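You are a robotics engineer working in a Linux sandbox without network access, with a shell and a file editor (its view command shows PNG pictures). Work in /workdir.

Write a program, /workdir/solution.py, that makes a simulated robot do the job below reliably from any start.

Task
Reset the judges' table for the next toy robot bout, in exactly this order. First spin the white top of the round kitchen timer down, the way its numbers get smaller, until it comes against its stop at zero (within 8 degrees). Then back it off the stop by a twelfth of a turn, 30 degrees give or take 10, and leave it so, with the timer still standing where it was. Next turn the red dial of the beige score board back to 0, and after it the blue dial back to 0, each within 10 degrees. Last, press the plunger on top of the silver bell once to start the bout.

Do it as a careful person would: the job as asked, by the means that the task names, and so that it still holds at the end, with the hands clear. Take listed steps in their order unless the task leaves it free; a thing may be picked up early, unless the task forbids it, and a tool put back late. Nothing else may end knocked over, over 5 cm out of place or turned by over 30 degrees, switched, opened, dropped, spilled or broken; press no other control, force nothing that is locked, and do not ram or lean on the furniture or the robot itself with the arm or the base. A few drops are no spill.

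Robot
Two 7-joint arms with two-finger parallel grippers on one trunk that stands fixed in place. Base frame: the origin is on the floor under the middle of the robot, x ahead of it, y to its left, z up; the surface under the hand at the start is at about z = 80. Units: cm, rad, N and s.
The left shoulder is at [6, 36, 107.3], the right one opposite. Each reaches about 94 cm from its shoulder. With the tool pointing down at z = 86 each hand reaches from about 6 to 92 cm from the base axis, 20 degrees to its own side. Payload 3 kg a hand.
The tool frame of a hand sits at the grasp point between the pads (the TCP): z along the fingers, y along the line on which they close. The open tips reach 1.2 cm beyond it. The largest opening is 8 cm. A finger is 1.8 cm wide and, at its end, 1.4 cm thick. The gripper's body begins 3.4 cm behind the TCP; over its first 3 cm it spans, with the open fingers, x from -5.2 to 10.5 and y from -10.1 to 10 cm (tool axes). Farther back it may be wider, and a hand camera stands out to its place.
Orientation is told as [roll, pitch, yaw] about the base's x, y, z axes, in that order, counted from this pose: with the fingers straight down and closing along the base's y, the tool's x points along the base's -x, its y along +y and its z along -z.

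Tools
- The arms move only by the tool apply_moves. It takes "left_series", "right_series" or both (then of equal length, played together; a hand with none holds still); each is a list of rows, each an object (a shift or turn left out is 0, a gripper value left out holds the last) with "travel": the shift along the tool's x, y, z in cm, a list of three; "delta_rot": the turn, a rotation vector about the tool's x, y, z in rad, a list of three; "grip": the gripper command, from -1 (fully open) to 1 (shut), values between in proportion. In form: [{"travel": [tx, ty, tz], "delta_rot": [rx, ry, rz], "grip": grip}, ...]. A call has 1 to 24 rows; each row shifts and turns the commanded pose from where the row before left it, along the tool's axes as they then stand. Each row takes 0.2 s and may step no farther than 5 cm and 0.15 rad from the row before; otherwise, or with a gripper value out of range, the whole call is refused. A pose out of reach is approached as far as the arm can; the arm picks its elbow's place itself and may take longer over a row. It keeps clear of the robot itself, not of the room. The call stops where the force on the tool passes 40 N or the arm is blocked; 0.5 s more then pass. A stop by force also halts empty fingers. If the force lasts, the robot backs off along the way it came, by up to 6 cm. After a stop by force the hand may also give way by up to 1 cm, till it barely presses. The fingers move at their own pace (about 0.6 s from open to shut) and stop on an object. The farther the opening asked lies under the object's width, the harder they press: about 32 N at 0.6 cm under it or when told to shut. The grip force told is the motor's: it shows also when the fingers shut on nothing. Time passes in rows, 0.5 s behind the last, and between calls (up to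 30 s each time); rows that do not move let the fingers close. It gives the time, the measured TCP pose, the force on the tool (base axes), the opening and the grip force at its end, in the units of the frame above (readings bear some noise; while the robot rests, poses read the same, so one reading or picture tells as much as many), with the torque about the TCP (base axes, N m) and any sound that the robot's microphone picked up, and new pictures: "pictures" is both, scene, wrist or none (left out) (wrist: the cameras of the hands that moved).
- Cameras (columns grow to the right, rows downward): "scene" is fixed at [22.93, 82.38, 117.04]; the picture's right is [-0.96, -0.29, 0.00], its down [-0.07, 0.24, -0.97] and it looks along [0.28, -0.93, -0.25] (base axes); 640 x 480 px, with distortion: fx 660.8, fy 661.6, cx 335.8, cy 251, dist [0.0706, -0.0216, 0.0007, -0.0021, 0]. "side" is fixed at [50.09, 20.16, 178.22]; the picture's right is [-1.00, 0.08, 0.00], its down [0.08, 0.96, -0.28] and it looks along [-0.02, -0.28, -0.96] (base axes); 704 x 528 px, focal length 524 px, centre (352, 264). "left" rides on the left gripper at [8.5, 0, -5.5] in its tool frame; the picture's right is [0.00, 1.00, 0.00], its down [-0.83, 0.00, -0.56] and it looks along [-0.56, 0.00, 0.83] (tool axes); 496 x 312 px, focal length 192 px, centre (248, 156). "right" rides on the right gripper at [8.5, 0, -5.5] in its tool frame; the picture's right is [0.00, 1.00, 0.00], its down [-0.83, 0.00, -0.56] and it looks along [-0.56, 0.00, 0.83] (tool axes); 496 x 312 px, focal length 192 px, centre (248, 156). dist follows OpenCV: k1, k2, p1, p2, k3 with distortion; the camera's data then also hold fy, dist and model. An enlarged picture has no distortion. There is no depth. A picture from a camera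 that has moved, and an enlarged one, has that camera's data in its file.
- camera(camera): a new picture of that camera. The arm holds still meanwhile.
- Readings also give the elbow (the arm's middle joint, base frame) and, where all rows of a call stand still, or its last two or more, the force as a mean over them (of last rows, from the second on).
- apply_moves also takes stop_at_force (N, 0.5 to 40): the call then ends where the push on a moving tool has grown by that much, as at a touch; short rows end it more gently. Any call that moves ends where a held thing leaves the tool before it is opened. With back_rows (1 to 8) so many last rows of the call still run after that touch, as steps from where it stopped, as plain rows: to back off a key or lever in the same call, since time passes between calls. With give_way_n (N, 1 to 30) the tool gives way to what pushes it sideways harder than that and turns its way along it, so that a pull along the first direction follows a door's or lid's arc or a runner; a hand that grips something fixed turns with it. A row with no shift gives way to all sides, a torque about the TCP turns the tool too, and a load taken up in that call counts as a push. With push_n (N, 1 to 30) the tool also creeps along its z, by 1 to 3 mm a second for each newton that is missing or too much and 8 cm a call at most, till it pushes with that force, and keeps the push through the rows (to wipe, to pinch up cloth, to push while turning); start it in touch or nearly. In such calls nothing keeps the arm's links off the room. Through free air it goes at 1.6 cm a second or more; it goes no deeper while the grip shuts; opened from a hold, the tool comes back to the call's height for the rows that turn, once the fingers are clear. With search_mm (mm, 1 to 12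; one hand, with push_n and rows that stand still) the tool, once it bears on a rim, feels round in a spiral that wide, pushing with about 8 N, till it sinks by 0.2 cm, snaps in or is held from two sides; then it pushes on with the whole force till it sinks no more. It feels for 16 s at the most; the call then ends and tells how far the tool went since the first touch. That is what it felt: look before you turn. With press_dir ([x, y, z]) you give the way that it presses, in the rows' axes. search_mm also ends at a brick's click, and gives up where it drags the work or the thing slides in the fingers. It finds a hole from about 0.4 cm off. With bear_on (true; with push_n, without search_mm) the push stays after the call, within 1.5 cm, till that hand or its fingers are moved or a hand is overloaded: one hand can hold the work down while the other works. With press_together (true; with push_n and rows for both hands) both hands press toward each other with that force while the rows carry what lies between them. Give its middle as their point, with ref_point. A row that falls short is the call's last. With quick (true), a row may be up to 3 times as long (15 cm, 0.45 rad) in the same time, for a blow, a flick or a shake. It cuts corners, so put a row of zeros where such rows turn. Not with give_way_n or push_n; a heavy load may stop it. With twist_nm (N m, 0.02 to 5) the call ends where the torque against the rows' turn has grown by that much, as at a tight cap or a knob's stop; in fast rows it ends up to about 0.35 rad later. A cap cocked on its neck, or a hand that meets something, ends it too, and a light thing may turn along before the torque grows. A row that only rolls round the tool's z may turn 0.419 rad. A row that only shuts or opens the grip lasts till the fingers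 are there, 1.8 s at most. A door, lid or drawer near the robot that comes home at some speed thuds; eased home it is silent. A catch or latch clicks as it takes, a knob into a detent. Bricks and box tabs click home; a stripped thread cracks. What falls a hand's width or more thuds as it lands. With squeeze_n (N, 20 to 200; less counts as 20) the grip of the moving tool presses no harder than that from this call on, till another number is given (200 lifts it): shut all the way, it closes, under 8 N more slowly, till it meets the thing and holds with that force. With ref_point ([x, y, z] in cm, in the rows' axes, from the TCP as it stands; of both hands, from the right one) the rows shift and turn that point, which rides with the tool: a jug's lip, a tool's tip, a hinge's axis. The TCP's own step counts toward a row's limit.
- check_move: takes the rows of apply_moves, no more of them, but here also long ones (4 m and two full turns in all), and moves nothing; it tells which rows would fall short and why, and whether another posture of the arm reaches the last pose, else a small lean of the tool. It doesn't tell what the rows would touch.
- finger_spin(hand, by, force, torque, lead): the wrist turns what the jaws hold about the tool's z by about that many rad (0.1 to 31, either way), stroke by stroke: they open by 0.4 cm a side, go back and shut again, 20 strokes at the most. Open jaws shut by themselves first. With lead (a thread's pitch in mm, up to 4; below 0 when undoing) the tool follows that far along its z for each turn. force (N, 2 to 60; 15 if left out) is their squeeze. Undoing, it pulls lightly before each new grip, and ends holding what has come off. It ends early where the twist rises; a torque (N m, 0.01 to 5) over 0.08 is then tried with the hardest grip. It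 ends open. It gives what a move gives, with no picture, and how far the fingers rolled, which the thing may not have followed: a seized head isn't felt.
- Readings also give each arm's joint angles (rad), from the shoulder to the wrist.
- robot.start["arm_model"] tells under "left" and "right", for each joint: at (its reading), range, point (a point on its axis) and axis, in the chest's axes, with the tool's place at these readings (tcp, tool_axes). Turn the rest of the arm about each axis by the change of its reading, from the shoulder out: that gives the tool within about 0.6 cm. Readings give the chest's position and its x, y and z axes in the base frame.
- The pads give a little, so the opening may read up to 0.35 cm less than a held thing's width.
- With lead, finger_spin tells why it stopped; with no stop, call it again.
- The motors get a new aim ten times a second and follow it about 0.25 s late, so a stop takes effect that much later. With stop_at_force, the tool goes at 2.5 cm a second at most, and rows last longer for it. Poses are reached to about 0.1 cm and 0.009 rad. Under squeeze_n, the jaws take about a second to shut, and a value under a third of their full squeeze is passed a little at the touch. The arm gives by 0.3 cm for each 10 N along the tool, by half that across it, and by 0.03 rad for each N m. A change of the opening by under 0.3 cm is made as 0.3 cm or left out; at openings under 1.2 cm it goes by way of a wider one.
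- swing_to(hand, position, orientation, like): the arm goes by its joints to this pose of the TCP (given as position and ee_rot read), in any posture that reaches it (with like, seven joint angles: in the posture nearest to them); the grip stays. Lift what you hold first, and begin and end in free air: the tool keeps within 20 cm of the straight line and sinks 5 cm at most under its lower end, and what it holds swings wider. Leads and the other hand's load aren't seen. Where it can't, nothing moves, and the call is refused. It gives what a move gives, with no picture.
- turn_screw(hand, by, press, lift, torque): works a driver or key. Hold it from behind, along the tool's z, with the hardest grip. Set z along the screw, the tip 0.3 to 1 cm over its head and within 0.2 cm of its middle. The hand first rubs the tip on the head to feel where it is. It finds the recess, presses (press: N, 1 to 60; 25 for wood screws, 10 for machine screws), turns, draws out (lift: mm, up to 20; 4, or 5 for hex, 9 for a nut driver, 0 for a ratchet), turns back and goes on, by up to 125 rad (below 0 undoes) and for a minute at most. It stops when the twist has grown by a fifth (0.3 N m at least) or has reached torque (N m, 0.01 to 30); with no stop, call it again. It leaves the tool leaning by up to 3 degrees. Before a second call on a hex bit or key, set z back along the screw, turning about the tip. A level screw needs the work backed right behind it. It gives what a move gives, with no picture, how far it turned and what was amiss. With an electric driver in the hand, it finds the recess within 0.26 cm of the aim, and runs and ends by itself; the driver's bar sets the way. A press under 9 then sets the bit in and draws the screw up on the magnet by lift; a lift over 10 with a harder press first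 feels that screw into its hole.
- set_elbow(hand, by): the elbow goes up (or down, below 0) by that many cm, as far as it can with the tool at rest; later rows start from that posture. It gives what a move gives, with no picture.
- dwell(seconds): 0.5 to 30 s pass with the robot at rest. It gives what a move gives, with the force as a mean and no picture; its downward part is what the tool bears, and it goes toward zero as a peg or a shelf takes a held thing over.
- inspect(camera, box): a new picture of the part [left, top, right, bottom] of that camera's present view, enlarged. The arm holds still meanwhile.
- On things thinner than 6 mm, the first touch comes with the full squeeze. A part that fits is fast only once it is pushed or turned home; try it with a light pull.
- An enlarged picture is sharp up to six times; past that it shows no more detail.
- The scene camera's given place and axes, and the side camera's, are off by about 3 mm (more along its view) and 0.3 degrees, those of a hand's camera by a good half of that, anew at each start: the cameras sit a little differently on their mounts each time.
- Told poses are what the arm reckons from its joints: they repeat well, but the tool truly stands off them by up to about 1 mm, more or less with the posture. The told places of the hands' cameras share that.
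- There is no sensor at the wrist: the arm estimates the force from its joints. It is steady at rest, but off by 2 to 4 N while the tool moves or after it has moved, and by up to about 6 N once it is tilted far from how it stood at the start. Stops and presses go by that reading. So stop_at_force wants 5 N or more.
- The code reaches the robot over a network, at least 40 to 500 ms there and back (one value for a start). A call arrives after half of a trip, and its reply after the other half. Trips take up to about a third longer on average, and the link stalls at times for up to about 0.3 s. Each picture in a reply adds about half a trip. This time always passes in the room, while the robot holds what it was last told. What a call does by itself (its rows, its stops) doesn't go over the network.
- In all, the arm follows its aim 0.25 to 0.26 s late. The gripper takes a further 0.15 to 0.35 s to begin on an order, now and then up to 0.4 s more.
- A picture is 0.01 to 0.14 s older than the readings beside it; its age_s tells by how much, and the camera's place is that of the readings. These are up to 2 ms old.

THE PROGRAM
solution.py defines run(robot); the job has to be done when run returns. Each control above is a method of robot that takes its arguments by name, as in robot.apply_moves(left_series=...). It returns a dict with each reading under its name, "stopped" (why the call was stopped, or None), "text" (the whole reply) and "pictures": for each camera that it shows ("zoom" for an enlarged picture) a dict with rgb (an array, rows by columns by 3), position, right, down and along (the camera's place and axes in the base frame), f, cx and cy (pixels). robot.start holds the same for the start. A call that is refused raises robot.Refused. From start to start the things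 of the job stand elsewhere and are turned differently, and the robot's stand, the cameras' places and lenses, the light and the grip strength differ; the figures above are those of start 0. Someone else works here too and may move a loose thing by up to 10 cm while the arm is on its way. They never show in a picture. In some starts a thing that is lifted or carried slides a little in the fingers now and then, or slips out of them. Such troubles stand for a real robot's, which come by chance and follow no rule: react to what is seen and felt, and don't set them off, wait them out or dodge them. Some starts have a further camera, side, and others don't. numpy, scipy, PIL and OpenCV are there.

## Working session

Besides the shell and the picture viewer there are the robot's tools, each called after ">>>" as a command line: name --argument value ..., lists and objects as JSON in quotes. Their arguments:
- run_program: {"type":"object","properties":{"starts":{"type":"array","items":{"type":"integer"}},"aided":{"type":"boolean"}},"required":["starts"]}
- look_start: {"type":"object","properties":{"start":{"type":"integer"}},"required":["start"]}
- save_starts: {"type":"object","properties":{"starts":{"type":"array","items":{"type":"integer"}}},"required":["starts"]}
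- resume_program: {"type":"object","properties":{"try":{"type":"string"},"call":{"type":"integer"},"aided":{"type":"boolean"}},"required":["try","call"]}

Start 0 reads:
time_s: 0.0
left_position: [62.32, 28.98, 111.25]
left_ee_rot: [0.0, 0.002, 0.0]
left_ft_force: [0.0, 0.0, 0.0]
left_moment: [0.0, 0.0, 0.0]
left_opening: 7.99
left_grip_force: 0.1
left_joint angles: [0.056, 0.033, 0.068, 1.92, -0.002, 1.192, 0.126]
left_elbow: [15.21, 34.9, 138.59]
right_position: [48.67, -16.53, 108.31]
right_ee_rot: [0.0, 0.0, 0.0]
right_ft_force: [0.0, 0.0, 0.0]
right_moment: [0.0, 0.0, 0.0]
right_opening: 7.99
right_grip_force: 0.1
right_joint angles: [0.288, -0.244, 0.133, 2.307, 0.037, 1.077, 0.4]
right_elbow: [5.9, -34.9, 139.89]
chest position: [-0.01, 0.0, 107.32]
chest axes: [[1.0, 0.0, 0.0], [0.0, 1.0, 0.0], [0.0, 0.0, 1.0]]
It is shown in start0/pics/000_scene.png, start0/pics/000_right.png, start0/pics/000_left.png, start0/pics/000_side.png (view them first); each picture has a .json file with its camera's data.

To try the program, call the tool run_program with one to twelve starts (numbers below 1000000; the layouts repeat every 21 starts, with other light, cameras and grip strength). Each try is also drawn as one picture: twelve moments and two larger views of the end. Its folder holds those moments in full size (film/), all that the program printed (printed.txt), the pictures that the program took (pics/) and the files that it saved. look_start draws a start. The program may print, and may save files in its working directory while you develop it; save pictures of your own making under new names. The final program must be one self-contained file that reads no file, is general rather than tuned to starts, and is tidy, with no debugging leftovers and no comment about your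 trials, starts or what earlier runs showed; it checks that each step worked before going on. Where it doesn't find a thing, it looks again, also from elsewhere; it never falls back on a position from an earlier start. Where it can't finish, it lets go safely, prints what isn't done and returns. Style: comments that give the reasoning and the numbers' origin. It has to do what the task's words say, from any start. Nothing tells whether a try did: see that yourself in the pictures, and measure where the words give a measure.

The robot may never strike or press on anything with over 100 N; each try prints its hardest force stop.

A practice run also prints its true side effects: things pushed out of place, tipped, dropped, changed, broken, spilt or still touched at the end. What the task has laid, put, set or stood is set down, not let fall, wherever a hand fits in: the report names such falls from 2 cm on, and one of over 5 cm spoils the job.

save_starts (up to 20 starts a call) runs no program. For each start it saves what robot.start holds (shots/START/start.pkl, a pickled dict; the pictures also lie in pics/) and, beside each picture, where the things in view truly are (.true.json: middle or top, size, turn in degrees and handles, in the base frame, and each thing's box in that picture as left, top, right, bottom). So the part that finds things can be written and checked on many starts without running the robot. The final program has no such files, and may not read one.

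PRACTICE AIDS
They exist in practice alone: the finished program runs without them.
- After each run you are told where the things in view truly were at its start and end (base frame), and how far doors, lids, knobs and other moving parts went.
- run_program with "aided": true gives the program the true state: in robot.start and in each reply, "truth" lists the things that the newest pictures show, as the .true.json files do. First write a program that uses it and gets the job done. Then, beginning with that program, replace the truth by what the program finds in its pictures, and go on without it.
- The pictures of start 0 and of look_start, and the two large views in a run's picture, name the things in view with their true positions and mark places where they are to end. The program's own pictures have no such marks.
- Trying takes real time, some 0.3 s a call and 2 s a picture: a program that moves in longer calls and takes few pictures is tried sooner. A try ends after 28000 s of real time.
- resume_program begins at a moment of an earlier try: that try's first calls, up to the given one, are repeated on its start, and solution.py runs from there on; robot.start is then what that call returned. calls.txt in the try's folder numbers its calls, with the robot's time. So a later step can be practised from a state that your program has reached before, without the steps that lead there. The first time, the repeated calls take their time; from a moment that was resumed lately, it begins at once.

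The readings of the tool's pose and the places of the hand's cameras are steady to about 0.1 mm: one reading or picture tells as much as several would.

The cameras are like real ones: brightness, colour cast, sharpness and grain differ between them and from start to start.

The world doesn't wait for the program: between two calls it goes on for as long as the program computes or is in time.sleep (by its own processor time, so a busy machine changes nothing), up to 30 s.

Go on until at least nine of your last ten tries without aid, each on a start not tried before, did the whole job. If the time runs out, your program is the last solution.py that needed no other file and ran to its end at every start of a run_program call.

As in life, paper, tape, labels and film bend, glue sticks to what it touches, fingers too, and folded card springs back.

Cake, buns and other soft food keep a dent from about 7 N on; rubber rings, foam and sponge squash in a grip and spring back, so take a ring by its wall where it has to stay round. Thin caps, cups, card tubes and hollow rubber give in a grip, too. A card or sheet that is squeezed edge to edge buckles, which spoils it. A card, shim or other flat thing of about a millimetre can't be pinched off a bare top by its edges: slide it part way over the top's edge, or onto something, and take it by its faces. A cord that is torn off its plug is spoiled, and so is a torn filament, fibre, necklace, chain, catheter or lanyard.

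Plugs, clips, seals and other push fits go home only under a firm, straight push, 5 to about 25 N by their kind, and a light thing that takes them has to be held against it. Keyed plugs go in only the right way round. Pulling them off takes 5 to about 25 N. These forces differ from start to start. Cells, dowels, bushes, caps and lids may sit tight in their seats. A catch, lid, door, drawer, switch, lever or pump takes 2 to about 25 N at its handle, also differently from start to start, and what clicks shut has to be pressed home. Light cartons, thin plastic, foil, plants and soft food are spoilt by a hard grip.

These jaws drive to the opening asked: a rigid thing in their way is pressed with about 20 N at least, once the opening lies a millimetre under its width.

```bash
cd /workdir; ls -laR . | head -50; cat start0/pics/*.json; nproc; free -g; python3 -c "import cv2, scipy, numpy; print(cv2.__version__, scipy.__version__, numpy.__version__)"; pip list 2>/dev/null
```

```text
.:
total 16
drwxr-xr-x  4 agent agent 4096 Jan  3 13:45 .
drwxr-xr-x 22 root  root  4096 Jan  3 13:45 ..
drwxr-xr-x  2 agent agent 4096 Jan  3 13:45 pics
drwxr-xr-x  3 agent agent 4096 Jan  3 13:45 start0

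./pics:
total 8
drwxr-xr-x 2 agent agent 4096 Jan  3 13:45 .
drwxr-xr-x 4 agent agent 4096 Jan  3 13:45 ..

./start0:
total 12
drwxr-xr-x 3 agent agent 4096 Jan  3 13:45 .
drwxr-xr-x 4 agent agent 4096 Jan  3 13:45 ..
drwxr-xr-x 2 agent agent 4096 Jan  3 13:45 pics

./start0/pics:
total 1332
drwxr-xr-x 2 agent agent   4096 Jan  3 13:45 .
drwxr-xr-x 3 agent agent   4096 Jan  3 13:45 ..
-rw-r--r-- 1 agent agent    192 Jan  1  1970 000_left.json
-rw-r--r-- 1 agent agent 232524 Jan  1  1970 000_left.png
-rw-r--r-- 1 agent agent    191 Jan  1  1970 000_right.json
-rw-r--r-- 1 agent agent 221346 Jan  1  1970 000_right.png
-rw-r--r-- 1 agent agent    275 Jan  1  1970 000_scene.json
-rw-r--r-- 1 agent agent 364776 Jan  1  1970 000_scene.png
-rw-r--r-- 1 agent agent    194 Jan  1  1970 000_side.json
-rw-r--r-- 1 agent agent 509154 Jan  1  1970 000_side.png
{"position": [53.84, 28.96, 116.8], "right": [-0.0008, 1.0, -0.0002], "down": [0.8276, 0.0008, 0.5614], "along": [0.5614, 0.0003, -0.8276], "f": 191.8, "cx": 248.0, "cy": 156.0, "age_s": 0.05}{"position": [40.1, -16.56, 113.76], "right": [-0.0009, 1.0, -0.0], "down": [0.8267, 0.0008, 0.5627], "along": [0.5627, 0.0005, -0.8267], "f": 191.8, "cx": 248.0, "cy": 156.0, "age_s": 0.033}{"position": [22.93, 82.38, 117.04], "right": [-0.9584, -0.2854, 0.0], "down": [-0.072, 0.2418, -0.9677], "along": [0.2762, -0.9274, -0.2523], "f": 660.8, "cx": 335.8, "cy": 251.0, "fy": 661.6, "dist": [0.0706, -0.0216, 0.0007, -0.0021, 0], "model": "radial", "age_s": 0.098}{"position": [50.09, 20.16, 178.22], "right": [-0.9969, 0.0781, 0.0], "down": [0.0751, 0.958, -0.2767], "along": [-0.0216, -0.2758, -0.961], "f": 524.5, "cx": 352.0, "cy": 264.0, "age_s": 0.071}2
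               total        used        free      shared  buff/cache   available
Mem:               3           0           3           0           0           3
Swap:              0           0           0
4.12.0 1.16.1 2.3.5
```

View /workdir/start0/pics/000_scene.png

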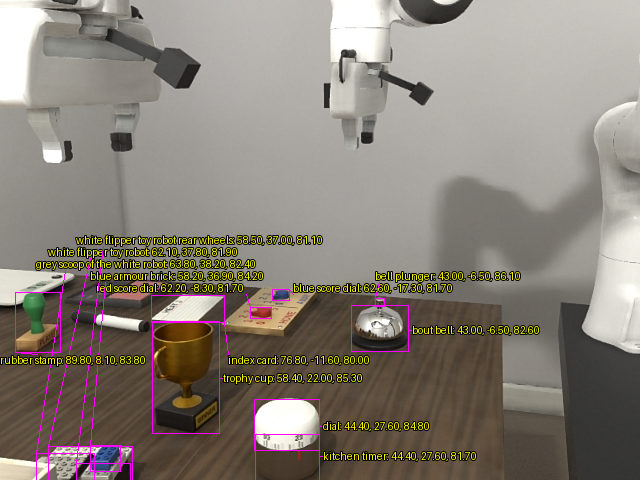

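View /workdir/start0/pics/000_side.png

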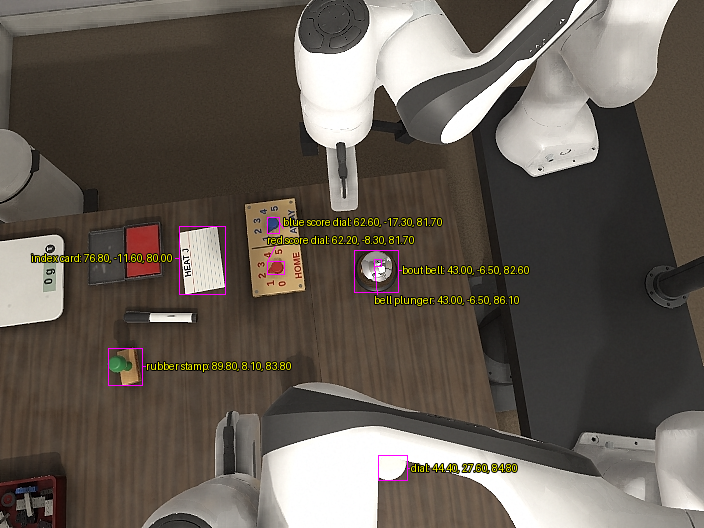

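View /workdir/start0/pics/000_left.png

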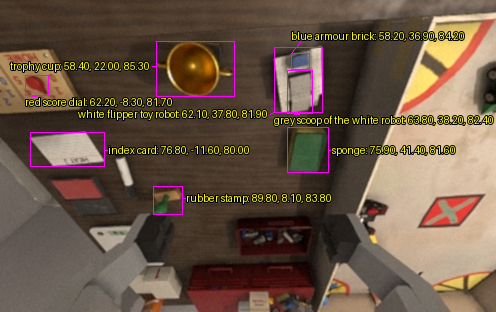

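View /workdir/start0/pics/000_right.png

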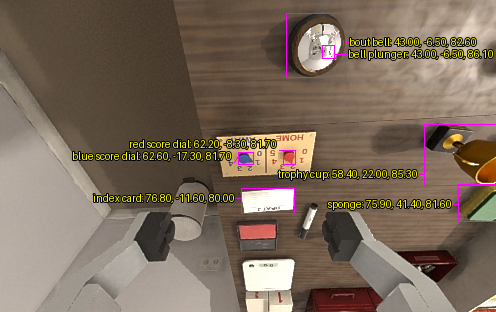

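>>> save_starts --starts '[0,1,2,3,4,5,6,7,8,9,10,11,12,13,14,15,16,17,18,19]'

```text
shots/0: start.pkl, pics/000_scene.true.json, pics/000_right.true.json, pics/000_left.true.json, pics/000_side.true.json
shots/1: start.pkl, pics/000_scene.true.json, pics/000_right.true.json, pics/000_left.true.json, pics/000_side.true.json
shots/2: start.pkl, pics/000_scene.true.json, pics/000_right.true.json, pics/000_left.true.json, pics/000_side.true.json
shots/3: start.pkl, pics/000_scene.true.json, pics/000_right.true.json, pics/000_left.true.json, pics/000_side.true.json
shots/4: start.pkl, pics/000_scene.true.json, pics/000_right.true.json, pics/000_left.true.json, pics/000_side.true.json
shots/5: start.pkl, pics/000_scene.true.json, pics/000_right.true.json, pics/000_left.true.json, pics/000_side.true.json
shots/6: start.pkl, pics/000_scene.true.json, pics/000_right.true.json, pics/000_left.true.json, pics/000_side.true.json
shots/7: start.pkl, pics/000_scene.true.json, pics/000_right.true.json, pics/000_left.true.json, pics/000_side.true.json
shots/8: start.pkl, pics/000_scene.true.json, pics/000_right.true.json, pics/000_left.true.json, pics/000_side.true.json
shots/9: start.pkl, pics/000_scene.true.json, pics/000_right.true.json, pics/000_left.true.json, pics/000_side.true.json
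shots/10: start.pkl, pics/000_scene.true.json, pics/000_right.true.json, pics/000_left.true.json, pics/000_side.true.json
shots/11: start.pkl, pics/000_scene.true.json, pics/000_right.true.json, pics/000_left.true.json, pics/000_side.true.json
shots/12: start.pkl, pics/000_scene.true.json, pics/000_right.true.json, pics/000_left.true.json, pics/000_side.true.json
shots/13: start.pkl, pics/000_scene.true.json, pics/000_right.true.json, pics/000_left.true.json, pics/000_side.true.json
shots/14: start.pkl, pics/000_scene.true.json, pics/000_right.true.json, pics/000_left.true.json, pics/000_side.true.json
shots/15: start.pkl, pics/000_scene.true.json, pics/000_right.true.json, pics/000_left.true.json, pics/000_side.true.json
shots/16: start.pkl, pics/000_scene.true.json, pics/000_right.true.json, pics/000_left.true.json, pics/000_side.true.json
shots/17: start.pkl, pics/000_scene.true.json, pics/000_right.true.json, pics/000_left.true.json, pics/000_side.true.json
shots/18: start.pkl, pics/000_scene.true.json, pics/000_right.true.json, pics/000_left.true.json, pics/000_side.true.json
shots/19: start.pkl, pics/000_scene.true.json, pics/000_right.true.json, pics/000_left.true.json, pics/000_side.true.json
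```

```bash
cd /workdir; ls -R shots/0; cat shots/0/pics/000_scene.true.json; echo; python3 - <<'E'
import pickle
s=pickle.load(open('shots/0/start.pkl','rb'))
for k,v in s.items():
    if k=='pictures':
        for c,p in v.items(): print(c,{a:(b if a!='rgb' else b.shape) for a,b in p.items()})
    else: print(k,repr(v))
E
```

```text
shots/0:
pics
start.pkl

shots/0/pics:
000_left.json
000_left.png
000_left.true.json
000_right.json
000_right.png
000_right.true.json
000_scene.json
000_scene.png
000_scene.true.json
000_side.json
000_side.png
000_side.true.json
{"time_s": 0.0, "things": [{"name": "dial", "centre": [44.4, 27.6, 84.8], "moves": "turns", "axis": [0.0, 0.0, -1.0], "pivot": [44.4, 27.6, 83.9], "now": 119.3, "shut_open": [0.0, 355.0], "box": [254, 399, 319, 450]}, {"name": "red score dial", "centre": [62.2, -8.3, 81.7], "handles": [[61.9, -8.4, 81.8]], "moves": "turns", "axis": [0.0, 0.0, -1.0], "pivot": [61.9, -8.4, 81.2], "now": 80.0, "shut_open": [0.0, 200.0], "box": [250, 307, 271, 318]}, {"name": "blue score dial", "centre": [62.6, -17.3, 81.7], "handles": [[62.4, -17.5, 81.8]], "moves": "turns", "axis": [0.0, 0.0, -1.0], "pivot": [62.4, -17.5, 81.2], "now": 40.0, "shut_open": [0.0, 200.0], "box": [272, 289, 289, 300]}, {"name": "bell plunger", "centre": [43.0, -6.5, 86.1], "handles": [[43.0, -6.5, 86.4]], "moves": "slides", "axis": [0.0, 0.0, -1.0], "now": -0.0, "shut_open": [0.0, 0.6], "box": [375, 298, 384, 306]}, {"name": "blue armour brick", "centre": [58.2, 36.9, 84.2], "size": [1.6, 2.4, 1.1], "yaw": 13.0, "tilt": 0, "foot_top_z": [83.6, 84.7], "box": [90, 445, 120, 471]}, {"name": "bout bell", "centre": [43.0, -6.5, 82.6], "size": [8.4, 8.4, 5.2], "yaw": -87.0, "tilt": 0, "foot_top_z": [80.0, 85.2], "box": [351, 305, 408, 351]}, {"name": "trophy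 cup", "centre": [58.4, 22.0, 85.3], "size": [10.3, 6.2, 10.5], "yaw": -97.0, "tilt": 0, "foot_top_z": [80.0, 90.5], "box": [152, 321, 219, 433]}, {"name": "grey scoop of the white robot", "centre": [63.8, 38.2, 82.4], "handles": [[65.5, 38.6, 82.4]], "moves": "turns", "axis": [0.23, -0.97, 0.0], "pivot": [60.3, 37.4, 83.1], "now": -0.0, "shut_open": [0.0, 70.0], "box": [36, 453, 94, 483]}, {"name": "white flipper toy robot", "centre": [62.1, 37.8, 81.9], "size": [10.2, 7.2, 3.4], "yaw": 13.0, "tilt": 0, "foot_top_z": [80.2, 83.6], "box": [48, 446, 132, 507]}, {"name": "white flipper toy robot rear wheels", "centre": [58.5, 37.0, 81.1], "moves": "turns", "axis": [-0.23, 0.97, 0.0], "pivot": [58.5, 37.0, 81.1], "now": -0.0, "shut_open": [0.0, 360.0], "box": [76, 463, 130, 507]}, {"name": "kitchen timer", "centre": [44.4, 27.6, 81.7], "size": [6.2, 6.2, 3.4], "yaw": -138.0, "tilt": 0, "foot_top_z": [80.0, 83.4], "box": [255, 434, 319, 483]}, {"name": "sponge", "centre": [75.9, 41.4, 81.6], "corners": [[80.5, 44.3, 80.3], [71.5, 44.5, 80.3], [71.3, 38.6, 80.3], [80.3, 38.3, 81.7]], "top_z": 83.2}, {"name": "index card", "centre": [76.8, -11.6, 80.0], "size": [12.7, 7.6, 0.0], "yaw": -84.0, "tilt": 0, "foot_top_z": [80.0, 80.0], "box": [151, 295, 224, 322]}, {"name": "rubber stamp", "centre": [89.8, 8.1, 83.8], "size": [6.2, 3.0, 7.6], "yaw": -79.0, "tilt": 0, "foot_top_z": [80.0, 87.6], "box": [15, 292, 60, 352]}]}
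stopped None
text 'time_s: 0.0\nleft_position: [62.32, 28.98, 111.25]\nleft_ee_rot: [0.0, 0.002, 0.0]\nleft_ft_force: [0.0, 0.0, 0.0]\nleft_moment: [0.0, 0.0, 0.0]\nleft_opening: 7.99\nleft_grip_force: 0.1\nleft_joint angles: [0.056, 0.033, 0.068, 1.92, -0.002, 1.192, 0.126]\nleft_elbow: [15.21, 34.9, 138.59]\nright_position: [48.67, -16.53, 108.31]\nright_ee_rot: [0.0, 0.0, 0.0]\nright_ft_force: [0.0, 0.0, 0.0]\nright_moment: [0.0, 0.0, 0.0]\nright_opening: 7.99\nright_grip_force: 0.1\nright_joint angles: [0.288, -0.244, 0.133, 2.307, 0.037, 1.077, 0.4]\nright_elbow: [5.9, -34.9, 139.89]\nchest position: [-0.01, 0.0, 107.32]\nchest axes: [[1.0, 0.0, 0.0], [0.0, 1.0, 0.0], [0.0, 0.0, 1.0]]'
time_s 0.0
left_position [62.32, 28.98, 111.25]
left_ee_rot [0.0, 0.002, 0.0]
left_ft_force [0.0, 0.0, 0.0]
left_moment [0.0, 0.0, 0.0]
left_opening 7.99
left_grip_force 0.1
left_joint angles [0.056, 0.033, 0.068, 1.92, -0.002, 1.192, 0.126]
left_elbow [15.21, 34.9, 138.59]
right_position [48.67, -16.53, 108.31]
right_ee_rot [0.0, 0.0, 0.0]
right_ft_force [0.0, 0.0, 0.0]
right_moment [0.0, 0.0, 0.0]
right_opening 7.99
right_grip_force 0.1
right_joint angles [0.288, -0.244, 0.133, 2.307, 0.037, 1.077, 0.4]
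right_elbow [5.9, -34.9, 139.89]
chest position [-0.01, 0.0, 107.32]
chest axes [[1.0, 0.0, 0.0], [0.0, 1.0, 0.0], [0.0, 0.0, 1.0]]
scene {'position': array([ 22.93,  82.38, 117.04]), 'right': array([-0.9584, -0.2854,  0.    ]), 'down': array([-0.072 ,  0.2418, -0.9677]), 'along': array([ 0.2762, -0.9274, -0.2523]), 'f': 660.8, 'cx': 335.8, 'cy': 251.0, 'fy': 661.6, 'dist': array([ 0.0706, -0.0216,  0.0007, -0.0021,  0.    ]), 'model': 'radial', 'age_s': 0.098, 'rgb': (480, 640, 3)}
right {'position': array([ 40.1 , -16.56, 113.76]), 'right': array([-9.e-04,  1.e+00, -0.e+00]), 'down': array([8.267e-01, 8.000e-04, 5.627e-01]), 'along': array([ 5.627e-01,  5.000e-04, -8.267e-01]), 'f': 191.8, 'cx': 248.0, 'cy': 156.0, 'age_s': 0.033, 'rgb': (312, 496, 3)}
left {'position': array([ 53.84,  28.96, 116.8 ]), 'right': array([-8.e-04,  1.e+00, -2.e-04]), 'down': array([8.276e-01, 8.000e-04, 5.614e-01]), 'along': array([ 5.614e-01,  3.000e-04, -8.276e-01]), 'f': 191.8, 'cx': 248.0, 'cy': 156.0, 'age_s': 0.05, 'rgb': (312, 496, 3)}
side {'position': array([ 50.09,  20.16, 178.22]), 'right': array([-0.9969,  0.0781,  0.    ]), 'down': array([ 0.0751,  0.958 , -0.2767]), 'along': array([-0.0216, -0.2758, -0.961 ]), 'f': 524.5, 'cx': 352.0, 'cy': 264.0, 'age_s': 0.071, 'rgb': (528, 704, 3)}
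arm_model {'left': {'at': [0.05585, 0.03299, 0.06877, 1.91899, -0.00244, 1.19136, 0.12514], 'range': [[-2.86234, 2.86234], [-1.72788, 1.72788], [-2.86234, 2.86234], [0.10472, 3.03687], [-2.86234, 2.86234], [-0.57596, 3.12414], [-3.64774, 2.07694]], 'point': [[6.0, 36.0, 0.0], [6.0, 36.0, 0.0], [7.04, 35.94, 31.58], [15.22, 34.92, 31.31], [53.63, 30.09, 24.68], [53.63, 30.09, 24.68], [62.35, 29.0, 13.97]], 'axis': [[0.0, 0.0, -1.0], [0.0558, 0.9984, 0.0], [-0.0329, 0.0018, -0.9995], [0.1242, 0.9923, -0.0023], [-0.9209, 0.1161, 0.372], [0.1251, 0.9921, 0.0], [0.0017, -0.0002, 1.0]], 'slides': [False, False, False, False, False, False, False], 'tcp': [62.33, 29.0, 3.97], 'tool_axes': [[-1.0, 0.0002, 0.0017], [0.0002, 1.0, 0.0002], [-0.0017, 0.0002, -1.0]]}, 'right': {'at': [0.28728, -0.24522, 0.13334, 2.30785, 0.037, 1.07652, 0.39933], 'range': [[-2.86234, 2.86234], [-1.72788, 1.72788], [-2.86234, 2.86234], [0.10472, 3.03687], [-2.86234, 2.86234], [-0.57596, 3.12414], [-3.64774, 2.07694]], 'point': [[6.0, -36.0, 0.0], [6.0, -36.0, 0.0], [-1.35, -38.17, 30.66], [5.94, -34.87, 32.64], [40.58, -19.93, 21.7], [40.58, -19.93, 21.7], [48.69, -16.51, 11.01]], 'axis': [[0.0, 0.0, 1.0], [-0.2833, 0.959, 0.0], [-0.2327, -0.0688, 0.9701], [-0.4045, 0.914, -0.0323], [0.8113, 0.3423, -0.4739], [-0.3886, 0.9214, 0.0002], [0.0003, 0.0004, -1.0]], 'slides': [False, False, False, False, False, False, False], 'tcp': [48.69, -16.5, 1.01], 'tool_axes': [[-1.0, 0.0002, -0.0003], [0.0002, 1.0, 0.0004], [0.0003, 0.0004, -1.0]]}}
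```

>>> save_starts --starts '[20]'

```text
shots/20: start.pkl, pics/000_scene.true.json, pics/000_right.true.json, pics/000_left.true.json, pics/000_side.true.json
```

```bash
cd /workdir; mkdir -p dev; python3 - <<'E'
import pickle,json,glob,numpy as np,cv2
for i in range(21):
    s=pickle.load(open(f'shots/{i}/start.pkl','rb'))
    th={}
    for f in glob.glob(f'shots/{i}/pics/*.true.json'):
        for t in json.load(open(f))['things']:
            th.setdefault(t['name'],t).setdefault('cams',[]).append(f.split('_')[-1].split('.')[0])
    print('==',i,list(s['pictures']),s['left_position'],s['right_position'],s['chest position'],s['left_ee_rot'],s['right_ee_rot'])
    print('   scene',s['pictures']['scene']['position'],'side',s['pictures'].get('side',{}).get('position'), s['pictures']['left']['f'],s['pictures']['left']['rgb'].shape)
    for n in ['dial','kitchen timer','red score dial','blue score dial','bell plunger','bout bell']:
        t=th.get(n)
        if t: print('   ',n,t.get('pivot',t['centre']),t.get('now'),t.get('size'),t.get('yaw'),t.get('foot_top_z'),t['cams'])
        else: print('   ',n,'NOT SEEN')
    print('    others',[(n,t['centre']) for n,t in th.items() if n not in ['dial','kitchen timer','red score dial','blue score dial','bell plunger','bout bell'] and 'size' in t])
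E
```

```text
== 0 ['scene', 'right', 'left', 'side'] [62.32, 28.98, 111.25] [48.67, -16.53, 108.31] [-0.01, 0.0, 107.32] [0.0, 0.002, 0.0] [0.0, 0.0, 0.0]
   scene [ 22.93  82.38 117.04] side [ 50.09  20.16 178.22] 191.8 (312, 496, 3)
    dial [44.4, 27.6, 83.9] 119.3 None None None ['side', 'scene', 'right', 'left']
    kitchen timer [44.4, 27.6, 81.7] None [6.2, 6.2, 3.4] -138.0 [80.0, 83.4] ['side', 'scene', 'right', 'left']
    red score dial [61.9, -8.4, 81.2] 80.0 None None None ['side', 'scene', 'right', 'left']
    blue score dial [62.4, -17.5, 81.2] 40.0 None None None ['side', 'scene', 'right', 'left']
    bell plunger [43.0, -6.5, 86.1] -0.0 None None None ['side', 'scene', 'right', 'left']
    bout bell [43.0, -6.5, 82.6] None [8.4, 8.4, 5.2] -87.0 [80.0, 85.2] ['side', 'scene', 'right', 'left']
    others [('blue armour brick', [58.2, 36.9, 84.2]), ('trophy cup', [58.4, 22.0, 85.3]), ('white flipper toy robot', [62.1, 37.8, 81.9]), ('index card', [76.8, -11.6, 80.0]), ('rubber stamp', [89.8, 8.1, 83.8])]
== 1 ['scene', 'right', 'left', 'side'] [57.81, 14.38, 114.61] [49.18, -29.62, 114.67] [0.02, 0.01, 107.31] [0.0, 0.0, 0.0] [-0.002, -0.002, 0.002]
   scene [114.09 -14.97 126.44] side [ 68.67 -20.86 206.36] 191.8 (312, 496, 3)
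    dial [49.5, 8.9, 83.9] 119.3 None None None ['side', 'scene', 'right', 'left']
    kitchen timer [49.5, 8.9, 81.7] None [6.2, 6.2, 3.4] 19.0 [80.0, 83.4] ['side', 'scene', 'right', 'left']
    red score dial [65.3, -8.2, 81.2] 80.0 None None None ['side', 'scene', 'right', 'left']
    blue score dial [65.8, -17.4, 81.2] 40.0 None None None ['side', 'scene', 'right', 'left']
    bell plunger [46.4, -6.4, 86.1] -0.0 None None None ['side', 'scene', 'right', 'left']
    bout bell [46.4, -6.4, 82.6] None [8.4, 8.4, 5.2] -87.0 [80.0, 85.2] ['side', 'scene', 'right', 'left']
    others [('trophy cup', [74.9, 5.2, 85.3]), ('blue armour brick', [61.6, 37.0, 84.2]), ('white flipper toy robot', [65.5, 38.0, 81.9])]
== 2 ['scene', 'right', 'left', 'side'] [50.86, 14.18, 106.03] [46.86, -22.28, 114.95] [-0.0, -0.0, 107.3] [0.0, 0.0, 0.0] [0.0, 0.0, 0.0]
   scene [100.73  44.33 116.46] side [ 49.99 -15.59 177.  ] 191.8 (312, 496, 3)
    dial [37.0, 15.1, 83.9] 119.3 None None None ['side', 'scene', 'right', 'left']
    kitchen timer [37.0, 15.1, 81.7] None [6.2, 6.2, 3.4] 119.0 [80.0, 83.4] ['side', 'scene', 'right', 'left']
    red score dial [62.9, -9.5, 81.2] 80.0 None None None ['side', 'scene', 'right', 'left']
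    blue score dial [63.3, -18.6, 81.2] 40.0 None None None ['side', 'scene', 'right', 'left']
    bell plunger [44.0, -7.4, 86.1] -0.0 None None None ['side', 'scene', 'right', 'left']
    bout bell [44.0, -7.4, 82.6] None [8.4, 8.4, 5.2] -88.0 [80.0, 85.2] ['side', 'scene', 'right', 'left']
    others [('trophy cup', [63.5, 3.4, 85.3]), ('blue armour brick', [59.7, 35.8, 84.2]), ('white flipper toy robot', [63.7, 36.7, 81.9])]
== 3 ['scene', 'right', 'left', 'side'] [63.16, 18.99, 109.61] [57.52, -39.8, 110.28] [-0.0, 0.01, 107.31] [0.0, 0.002, 0.0] [0.0, 0.0, 0.0]
   scene [ 80.66  62.09 116.8 ] side [  4.38 -10.3  177.64] 191.8 (312, 496, 3)
    dial [39.1, 13.5, 83.9] 119.3 None None None ['side', 'scene', 'right', 'left']
    kitchen timer [39.1, 13.5, 81.7] None [6.2, 6.2, 3.4] -128.0 [80.0, 83.4] ['side', 'scene', 'right', 'left']
    red score dial [59.4, -16.3, 81.2] 80.0 None None None ['side', 'scene', 'right', 'left']
    blue score dial [58.5, -25.4, 81.2] 40.0 None None None ['side', 'scene', 'right', 'left']
    bell plunger [41.0, -11.5, 86.1] -0.0 None None None ['side', 'scene', 'right', 'left']
    bout bell [41.0, -11.5, 82.6] None [8.4, 8.4, 5.2] -96.0 [80.0, 85.2] ['side', 'scene', 'right', 'left']
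    others [('blue armour brick', [62.7, 29.0, 84.2]), ('white flipper toy robot', [66.8, 29.3, 81.9]), ('trophy cup', [59.7, 4.2, 85.3]), ('index card', [73.7, -21.8, 80.0]), ('ink pad', [87.8, -26.3, 80.8]), ('rubber stamp', [89.5, -4.3, 83.8])]
== 4 ['scene', 'right', 'left', 'side'] [55.2, 23.12, 105.4] [56.95, -29.11, 110.65] [0.0, 0.0, 107.31] [0.0, 0.0, 0.0] [0.0, 0.0, 0.0]
   scene [112.27  13.46 121.53] side [ 55.47 -18.72 173.01] 191.8 (312, 496, 3)
    dial [45.7, 9.9, 83.9] 119.3 None None None ['side', 'scene', 'right', 'left']
    kitchen timer [45.7, 9.9, 81.7] None [6.2, 6.2, 3.4] 51.0 [80.0, 83.4] ['side', 'scene', 'right', 'left']
    red score dial [63.0, -6.8, 81.2] 80.0 None None None ['side', 'scene', 'right', 'left']
    blue score dial [63.8, -15.9, 81.2] 40.0 None None None ['side', 'scene', 'right', 'left']
    bell plunger [44.0, -5.4, 86.1] -0.0 None None None ['side', 'scene', 'right', 'left']
    bout bell [44.0, -5.4, 82.6] None [8.4, 8.4, 5.2] -85.0 [80.0, 85.2] ['side', 'scene', 'right', 'left']
    others [('trophy cup', [59.2, 17.2, 85.3]), ('blue armour brick', [58.0, 38.3, 84.2]), ('white flipper toy robot', [62.0, 39.4, 81.9]), ('index card', [78.0, -9.7, 80.0]), ('rubber stamp', [90.4, 10.4, 83.8]), ('marker pen', [85.1, 1.5, 80.9])]
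== 5 ['scene', 'right', 'left', 'side'] [63.36, 16.49, 107.82] [56.75, -23.79, 114.57] [-0.0, -0.01, 107.29] [0.0, 0.0, 0.0] [0.0, 0.002, 0.0]
   scene [ 16.93  90.2  125.25] side [ 62.72   1.2  185.24] 191.8 (312, 496, 3)
    dial [33.9, 35.2, 83.9] 119.3 None None None ['side', 'scene', 'right', 'left']
    kitchen timer [33.9, 35.2, 81.7] None [6.2, 6.2, 3.4] 117.0 [80.0, 83.4] ['side', 'scene', 'right', 'left']
    red score dial [65.4, -14.7, 81.2] 80.0 None None None ['side', 'scene', 'right', 'left']
    blue score dial [65.6, -23.8, 81.2] 40.0 None None None ['side', 'scene', 'right', 'left']
    bell plunger [46.5, -12.3, 86.1] -0.0 None None None ['side', 'scene', 'right', 'left']
    bout bell [46.5, -12.3, 82.6] None [8.4, 8.4, 5.2] -88.0 [80.0, 85.2] ['side', 'scene', 'right', 'left']
    others [('trophy cup', [62.7, 13.6, 85.3]), ('blue armour brick', [62.7, 30.7, 84.2]), ('white flipper toy robot', [66.8, 31.5, 81.9]), ('index card', [80.2, -18.3, 80.0]), ('rubber stamp', [93.6, 1.1, 83.8]), ('marker pen', [87.9, -7.6, 80.9])]
== 6 ['scene', 'right', 'left', 'side'] [61.73, 32.84, 106.92] [68.28, -14.01, 109.88] [0.01, -0.01, 107.3] [0.0, 0.0, 0.0] [0.0, 0.0, 0.0]
   scene [ 19.55  96.43 113.35] side [ 48.57  38.51 181.28] 191.8 (312, 496, 3)
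    dial [39.9, 46.2, 83.9] 119.2 None None None ['side', 'scene', 'right', 'left']
    kitchen timer [39.9, 46.2, 81.7] None [6.2, 6.2, 3.4] 30.0 [80.0, 83.4] ['side', 'scene', 'right', 'left']
    red score dial [67.5, -1.8, 81.2] 80.0 None None None ['side', 'scene', 'right', 'left']
    blue score dial [68.4, -10.9, 81.2] 40.0 None None None ['side', 'scene', 'right', 'left']
    bell plunger [48.5, -0.7, 86.1] -0.0 None None None ['side', 'scene', 'right', 'left']
    bout bell [48.5, -0.7, 82.6] None [8.4, 8.4, 5.2] -84.0 [80.0, 85.2] ['side', 'scene', 'right', 'left']
    others [('trophy cup', [63.1, 24.0, 85.3]), ('blue armour brick', [61.8, 43.3, 84.2]), ('white flipper toy robot', [65.7, 44.4, 81.9]), ('index card', [82.5, -4.4, 80.0]), ('ink pad', [97.2, -6.0, 80.8]), ('marker pen', [89.4, 6.8, 80.9]), ('rubber stamp', [94.6, 15.9, 83.8])]
== 7 ['scene', 'right', 'left', 'side'] [57.62, 12.51, 104.91] [53.25, -28.89, 110.02] [-0.01, -0.01, 107.31] [0.0, 0.0, 0.0] [0.0, 0.0, 0.0]
   scene [113.38  36.07 123.64] side [ 48.44  10.83 182.06] 191.8 (312, 496, 3)
    dial [42.7, 26.5, 83.9] 119.3 None None None ['side', 'scene', 'right', 'left']
    kitchen timer [42.7, 26.5, 81.7] None [6.2, 6.2, 3.4] 37.0 [80.0, 83.4] ['side', 'scene', 'right', 'left']
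    red score dial [66.6, -16.4, 81.2] 80.0 None None None ['side', 'scene', 'right', 'left']
    blue score dial [65.8, -25.5, 81.2] 40.0 None None None ['side', 'scene', 'right', 'left']
    bell plunger [48.1, -11.9, 86.1] -0.0 None None None ['side', 'scene', 'right', 'left']
    bout bell [48.1, -11.9, 82.6] None [8.4, 8.4, 5.2] -95.0 [80.0, 85.2] ['side', 'scene', 'right', 'left']
    others [('trophy cup', [66.7, 6.8, 85.3]), ('blue armour brick', [69.2, 29.0, 84.2]), ('white flipper toy robot', [73.2, 29.3, 81.9]), ('index card', [80.9, -21.7, 80.0])]
== 8 ['scene', 'right', 'left', 'side'] [49.11, 21.04, 109.61] [62.19, -22.88, 114.17] [-0.0, 0.0, 107.29] [0.0, 0.0, 0.0] [0.0, 0.0, 0.002]
   scene [125.62  -1.49 115.79] side [ 31.13  15.66 182.05] 191.8 (312, 496, 3)
    dial [40.5, 34.4, 83.9] 119.3 None None None ['side', 'scene', 'right', 'left']
    kitchen timer [40.5, 34.4, 81.7] None [6.2, 6.2, 3.4] 130.0 [80.0, 83.4] ['side', 'scene', 'right', 'left']
    red score dial [68.8, -4.3, 81.2] 80.0 None None None ['side', 'scene', 'right', 'left']
    blue score dial [69.7, -13.4, 81.2] 40.0 None None None ['side', 'scene', 'right', 'left']
    bell plunger [49.8, -3.2, 86.1] -0.0 None None None ['side', 'scene', 'right', 'left']
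    bout bell [49.8, -3.2, 82.6] None [8.4, 8.4, 5.2] -84.0 [80.0, 85.2] ['side', 'scene', 'right', 'left']
    others [('blue armour brick', [63.1, 40.8, 84.2]), ('trophy cup', [70.3, 8.8, 85.3]), ('white flipper toy robot', [67.0, 41.9, 81.9]), ('index card', [83.8, -6.9, 80.0])]
== 9 ['scene', 'right', 'left', 'side'] [64.13, 27.33, 114.98] [53.49, -28.87, 105.94] [0.01, 0.0, 107.29] [0.0, 0.0, -0.001] [0.0, 0.0, 0.0]
   scene [119.58  19.46 128.74] side [ 24.37  11.66 183.91] 191.8 (312, 496, 3)
    dial [35.4, 29.5, 83.9] 119.3 None None None ['side', 'scene', 'right', 'left']
    kitchen timer [35.4, 29.5, 81.7] None [6.2, 6.2, 3.4] -104.0 [80.0, 83.4] ['side', 'scene', 'right', 'left']
    red score dial [64.0, -10.5, 81.2] 80.0 None None None ['side', 'scene', 'right', 'left']
    blue score dial [64.9, -19.5, 81.2] 40.0 None None None ['side', 'scene', 'right', 'left']
    bell plunger [45.0, -9.4, 86.1] -0.0 None None None ['side', 'scene', 'right', 'left']
    bout bell [45.0, -9.4, 82.6] None [8.4, 8.4, 5.2] -84.0 [80.0, 85.2] ['side', 'scene', 'right', 'left']
    others [('blue armour brick', [58.3, 34.6, 84.2]), ('white flipper toy robot', [62.3, 35.7, 81.9]), ('trophy cup', [60.6, 5.3, 85.3]), ('index card', [79.0, -13.1, 80.0])]
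== 10 ['scene', 'right', 'left', 'side'] [66.83, 11.75, 109.04] [45.29, -32.79, 111.31] [-0.01, 0.01, 107.3] [0.0, 0.0, 0.0] [0.0, 0.0, 0.0]
   scene [102.3  -57.75 120.57] side [ 30.02 -15.39 181.55] 191.8 (312, 496, 3)
    dial [33.3, 2.4, 83.9] 119.3 None None None ['side', 'scene', 'right', 'left']
    kitchen timer [33.3, 2.4, 81.7] None [6.2, 6.2, 3.4] -3.0 [80.0, 83.4] ['side', 'scene', 'right', 'left']
    red score dial [66.5, -19.1, 81.2] 80.0 None None None ['side', 'scene', 'right', 'left']
    blue score dial [66.3, -28.2, 81.2] 40.0 None None None ['side', 'scene', 'right', 'left']
    bell plunger [47.8, -15.7, 86.1] -0.0 None None None ['side', 'scene', 'right', 'left']
    bout bell [47.8, -15.7, 82.6] None [8.4, 8.4, 5.2] -91.0 [80.0, 85.2] ['side', 'scene', 'right', 'left']
    others [('trophy cup', [65.2, -0.3, 85.3]), ('blue armour brick', [66.4, 26.3, 84.2]), ('white flipper toy robot', [70.5, 27.0, 81.9]), ('rubber stamp', [95.6, -4.9, 83.8]), ('marker pen', [89.4, -13.2, 80.9])]
== 11 ['scene', 'right', 'left', 'side'] [33.27, 4.71, 113.21] [51.55, -42.98, 113.01] [0.0, 0.01, 107.32] [-0.002, 0.0, -0.002] [-0.002, 0.0, 0.002]
   scene [115.4  -14.68 115.21] side [ 60.99 -11.66 171.42] 191.8 (312, 496, 3)
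    dial [56.8, -3.2, 83.9] 119.3 None None None ['side', 'scene', 'right', 'left']
    kitchen timer [56.8, -3.2, 81.7] None [6.2, 6.2, 3.4] 53.0 [80.0, 83.4] ['side', 'scene', 'right', 'left']
    red score dial [63.3, -24.0, 81.2] 80.0 None None None ['side', 'scene', 'right', 'left']
    blue score dial [62.3, -33.0, 81.2] 40.0 None None None ['side', 'scene', 'right', 'left']
    bell plunger [44.9, -19.0, 86.1] -0.0 None None None ['side', 'scene', 'right', 'left']
    bout bell [44.9, -19.0, 82.6] None [8.4, 8.4, 5.2] -96.0 [80.0, 85.2] ['side', 'scene', 'right', 'left']
    others [('index card', [77.4, -29.6, 80.0])]
== 12 ['scene', 'right', 'left', 'side'] [63.35, 27.58, 105.81] [47.49, -24.71, 113.14] [-0.01, -0.01, 107.28] [0.0, 0.0, 0.002] [0.0, 0.0, 0.0]
   scene [114.85 -36.08 113.99] side [7.6410e+01 6.0000e-02 1.7305e+02] 191.8 (312, 496, 3)
    dial [42.4, 20.1, 83.9] 119.3 None None None ['side', 'scene', 'right', 'left']
    kitchen timer [42.4, 20.1, 81.7] None [6.2, 6.2, 3.4] -90.0 [80.0, 83.4] ['side', 'scene', 'right', 'left']
    red score dial [70.8, -5.7, 81.2] 80.0 None None None ['side', 'scene', 'right', 'left']
    blue score dial [71.6, -14.8, 81.2] 40.0 None None None ['side', 'scene', 'right', 'left']
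    bell plunger [51.8, -4.4, 86.1] -0.0 None None None ['side', 'scene', 'right', 'left']
    bout bell [51.8, -4.4, 82.6] None [8.4, 8.4, 5.2] -85.0 [80.0, 85.2] ['side', 'scene', 'right', 'left']
    others [('blue armour brick', [65.6, 39.4, 84.2]), ('white flipper toy robot', [69.6, 40.5, 81.9]), ('trophy cup', [75.9, 7.7, 85.3]), ('rubber stamp', [98.1, 11.6, 83.8])]
== 13 ['scene', 'right', 'left', 'side'] [62.59, 15.6, 108.52] [47.39, -27.3, 114.59] [0.0, 0.01, 107.31] [0.0, 0.0, 0.0] [0.0, 0.0, 0.0]
   scene [103.53 -38.06 130.04] side [ 63.57  -6.33 173.5 ] 191.8 (312, 496, 3)
    dial [47.7, 19.4, 83.9] 119.3 None None None ['side', 'scene', 'right', 'left']
    kitchen timer [47.7, 19.4, 81.7] None [6.2, 6.2, 3.4] -47.0 [80.0, 83.4] ['side', 'scene', 'right', 'left']
    red score dial [63.9, -8.9, 81.2] 80.0 None None None ['side', 'scene', 'right', 'left']
    blue score dial [64.7, -17.9, 81.2] 40.0 None None None ['side', 'scene', 'right', 'left']
    bell plunger [45.0, -7.6, 86.1] -0.0 None None None ['side', 'scene', 'right', 'left']
    bout bell [45.0, -7.6, 82.6] None [8.4, 8.4, 5.2] -85.0 [80.0, 85.2] ['side', 'scene', 'right', 'left']
    others [('trophy cup', [59.6, 20.0, 85.3]), ('blue armour brick', [58.7, 36.3, 84.2]), ('white flipper toy robot', [62.7, 37.3, 81.9]), ('rubber stamp', [91.2, 8.5, 83.8]), ('marker pen', [86.0, -0.5, 80.9]), ('index card', [78.9, -11.6, 80.0])]
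== 14 ['scene', 'right', 'left', 'side'] [50.01, 13.86, 114.98] [60.6, -30.43, 111.02] [-0.02, 0.02, 107.31] [-0.002, 0.002, -0.002] [0.0, 0.0, 0.0]
   scene [ 12.06  61.19 123.92] side [ 36.43 -13.16 175.92] 191.8 (312, 496, 3)
    dial [52.4, 19.7, 83.9] 119.3 None None None ['side', 'scene', 'right', 'left']
    kitchen timer [52.4, 19.7, 81.7] None [6.2, 6.2, 3.4] 39.0 [80.0, 83.4] ['side', 'scene', 'right', 'left']
    red score dial [68.7, -12.1, 81.2] 80.0 None None None ['side', 'scene', 'right', 'left']
    blue score dial [69.0, -21.2, 81.2] 40.0 None None None ['side', 'scene', 'right', 'left']
    bell plunger [49.9, -9.6, 86.1] -0.0 None None None ['side', 'scene', 'right', 'left']
    bout bell [49.9, -9.6, 82.6] None [8.4, 8.4, 5.2] -89.0 [80.0, 85.2] ['side', 'scene', 'right', 'left']
    others [('trophy cup', [66.4, 8.5, 85.3]), ('blue armour brick', [66.4, 33.3, 84.2]), ('index card', [83.5, -15.8, 80.0]), ('white flipper toy robot', [70.4, 34.1, 81.9])]
== 15 ['scene', 'right', 'left', 'side'] [55.4, 26.46, 104.64] [60.1, -35.55, 108.96] [0.01, 0.0, 107.3] [0.0, 0.0, 0.002] [0.0, 0.0, 0.002]
   scene [119.66 -11.39 127.31] side [ 19.27  -9.31 181.93] 191.8 (312, 496, 3)
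    dial [41.4, 28.7, 83.9] 119.3 None None None ['side', 'scene', 'right', 'left']
    kitchen timer [41.4, 28.7, 81.7] None [6.2, 6.2, 3.4] -118.0 [80.0, 83.4] ['side', 'scene', 'right', 'left']
    red score dial [62.6, -11.5, 81.2] 80.0 None None None ['side', 'scene', 'right', 'left']
    blue score dial [62.5, -20.6, 81.2] 40.0 None None None ['side', 'scene', 'right', 'left']
    bell plunger [43.9, -8.2, 86.1] -0.0 None None None ['side', 'scene', 'right', 'left']
    bout bell [43.9, -8.2, 82.6] None [8.4, 8.4, 5.2] -91.0 [80.0, 85.2] ['side', 'scene', 'right', 'left']
    others [('blue armour brick', [62.3, 33.9, 84.2]), ('white flipper toy robot', [66.3, 34.6, 81.9]), ('trophy cup', [55.3, 1.6, 85.3]), ('index card', [77.3, -15.8, 80.0]), ('ink pad', [91.7, -19.1, 80.8])]
== 16 ['scene', 'right', 'left', 'side'] [50.74, 16.24, 111.71] [47.6, -23.78, 109.72] [0.01, 0.0, 107.31] [0.0, 0.0, 0.002] [0.0, 0.0, 0.0]
   scene [116.59  16.43 124.71] side [ 50.1   18.27 214.13] 191.8 (312, 496, 3)
    dial [46.5, 30.5, 83.9] 119.3 None None None ['side', 'scene', 'right', 'left']
    kitchen timer [46.5, 30.5, 81.7] None [6.2, 6.2, 3.4] -59.0 [80.0, 83.4] ['side', 'scene', 'right', 'left']
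    red score dial [63.2, -8.5, 81.2] 80.0 None None None ['side', 'scene', 'right', 'left']
    blue score dial [64.0, -17.6, 81.2] 40.0 None None None ['side', 'scene', 'right', 'left']
    bell plunger [44.3, -7.1, 86.1] -0.0 None None None ['side', 'scene', 'right', 'left']
    bout bell [44.3, -7.1, 82.6] None [8.4, 8.4, 5.2] -85.0 [80.0, 85.2] ['side', 'scene', 'right', 'left']
    others [('blue armour brick', [58.4, 36.6, 84.2]), ('trophy cup', [72.5, 5.2, 85.3]), ('white flipper toy robot', [62.4, 37.7, 81.9]), ('index card', [78.2, -11.4, 80.0])]
== 17 ['scene', 'right', 'left', 'side'] [56.25, 27.82, 110.83] [54.99, -28.4, 107.45] [-0.01, 0.0, 107.3] [0.0, 0.0, 0.0] [0.0, 0.0, 0.0]
   scene [115.14  44.12 112.01] side [ 19.29  40.61 182.04] 191.8 (312, 496, 3)
    dial [35.7, 45.4, 83.9] 119.3 None None None ['side', 'scene', 'right', 'left']
    kitchen timer [35.7, 45.4, 81.7] None [6.2, 6.2, 3.4] 3.0 [80.0, 83.4] ['side', 'scene', 'right', 'left']
    red score dial [57.3, -12.7, 81.2] 80.0 None None None ['side', 'scene', 'right', 'left']
    blue score dial [56.3, -21.8, 81.2] 40.0 None None None ['side', 'scene', 'right', 'left']
    bell plunger [38.9, -7.8, 86.1] -0.0 None None None ['side', 'scene', 'right', 'left']
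    bout bell [38.9, -7.8, 82.6] None [8.4, 8.4, 5.2] -96.0 [80.0, 85.2] ['side', 'scene', 'right', 'left']
    others [('blue armour brick', [60.7, 32.6, 84.2]), ('trophy cup', [58.3, 15.0, 85.3]), ('white flipper toy robot', [64.8, 32.9, 81.9]), ('index card', [71.5, -18.3, 80.0]), ('ink pad', [85.5, -22.8, 80.8]), ('marker pen', [80.5, -8.7, 80.9])]
== 18 ['scene', 'right', 'left', 'side'] [63.22, 23.66, 112.04] [59.43, -25.38, 113.89] [0.01, -0.0, 107.29] [0.0, -0.002, -0.002] [0.0, 0.0, -0.002]
   scene [121.5   -1.55 128.99] side [ 41.84  -3.25 178.56] 191.8 (312, 496, 3)
    dial [50.4, 26.9, 83.9] 119.3 None None None ['side', 'scene', 'right', 'left']
    kitchen timer [50.4, 26.9, 81.7] None [6.2, 6.2, 3.4] -28.0 [80.0, 83.4] ['side', 'scene', 'right', 'left']
    red score dial [69.8, -8.5, 81.2] 80.0 None None None ['side', 'scene', 'right', 'left']
    blue score dial [70.3, -17.6, 81.2] 40.0 None None None ['side', 'scene', 'right', 'left']
    bell plunger [50.9, -6.4, 86.1] -0.0 None None None ['side', 'scene', 'right', 'left']
    bout bell [50.9, -6.4, 82.6] None [8.4, 8.4, 5.2] -87.0 [80.0, 85.2] ['side', 'scene', 'right', 'left']
    others [('blue armour brick', [66.4, 36.8, 84.2]), ('white flipper toy robot', [70.4, 37.7, 81.9]), ('trophy cup', [60.6, 4.0, 85.3]), ('index card', [84.7, -11.8, 80.0])]
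== 19 ['scene', 'right', 'left', 'side'] [59.56, 12.3, 109.47] [49.61, -25.05, 112.23] [-0.02, -0.03, 107.3] [0.0, 0.002, 0.0] [0.0, 0.0, -0.002]
   scene [120.71 -17.9  122.53] side [ 47.23 -14.97 176.94] 191.8 (312, 496, 3)
    dial [49.9, 16.1, 83.9] 119.3 None None None ['side', 'scene', 'right', 'left']
    kitchen timer [49.9, 16.1, 81.7] None [6.2, 6.2, 3.4] -161.0 [80.0, 83.4] ['side', 'scene', 'right', 'left']
    red score dial [69.2, -11.5, 81.2] 80.0 None None None ['side', 'scene', 'right', 'left']
    blue score dial [69.7, -20.6, 81.2] 40.0 None None None ['side', 'scene', 'right', 'left']
    bell plunger [50.3, -9.7, 86.1] -0.0 None None None ['side', 'scene', 'right', 'left']
    bout bell [50.3, -9.7, 82.6] None [8.4, 8.4, 5.2] -87.0 [80.0, 85.2] ['side', 'scene', 'right', 'left']
    others [('trophy cup', [66.4, 6.5, 85.3]), ('blue armour brick', [65.3, 33.7, 84.2]), ('white flipper toy robot', [69.3, 34.7, 81.9])]
== 20 ['scene', 'right', 'left', 'side'] [66.46, 18.18, 107.97] [53.08, -39.87, 111.01] [-0.01, -0.0, 107.31] [0.002, 0.0, 0.0] [0.0, 0.0, 0.0]
   scene [ 11.57 -85.17 119.41] side [ 47.73 -32.06 181.4 ] 191.8 (312, 496, 3)
    dial [42.4, 21.2, 83.9] 119.3 None None None ['side', 'scene', 'right', 'left']
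    kitchen timer [42.4, 21.2, 81.7] None [6.2, 6.2, 3.4] -179.0 [80.0, 83.4] ['side', 'scene', 'right', 'left']
    red score dial [61.6, -17.8, 81.2] 80.0 None None None ['side', 'scene', 'right', 'left']
    blue score dial [61.5, -26.9, 81.2] 40.0 None None None ['side', 'scene', 'right', 'left']
    bell plunger [42.8, -14.7, 86.1] -0.0 None None None ['side', 'scene', 'right', 'left']
    bout bell [42.8, -14.7, 82.6] None [8.4, 8.4, 5.2] -90.0 [80.0, 85.2] ['side', 'scene', 'right', 'left']
    others [('blue armour brick', [60.6, 27.7, 84.2]), ('white flipper toy robot', [64.6, 28.3, 81.9]), ('trophy cup', [59.8, -8.0, 85.3]), ('rubber stamp', [90.4, -3.0, 83.8]), ('index card', [76.3, -21.9, 80.0]), ('marker pen', [84.3, -11.4, 80.9])]
```

```bash
cd /workdir; python3 - <<'E'
import pickle,numpy as np,cv2
for cam,sz,cols in [('side',(528,396),3),('scene',(512,384),3)]:
  for part in range(2):
    ims=[]
    for i in range(part*12,min(21,part*12+12)):
        s=pickle.load(open(f'shots/{i}/start.pkl','rb'))
        im=cv2.resize(s['pictures'][cam]['rgb'][...,::-1],sz,interpolation=cv2.INTER_AREA).copy()
        cv2.putText(im,str(i),(5,20),0,0.7,(0,255,255),2)
        ims.append(im)
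    while len(ims)%cols: ims.append(np.zeros_like(ims[0]))
    cv2.imwrite(f'dev/m_{cam}{part}.png',np.vstack([np.hstack(ims[r:r+cols]) for r in range(0,len(ims),cols)]))
E
```

```text
(no output)
```

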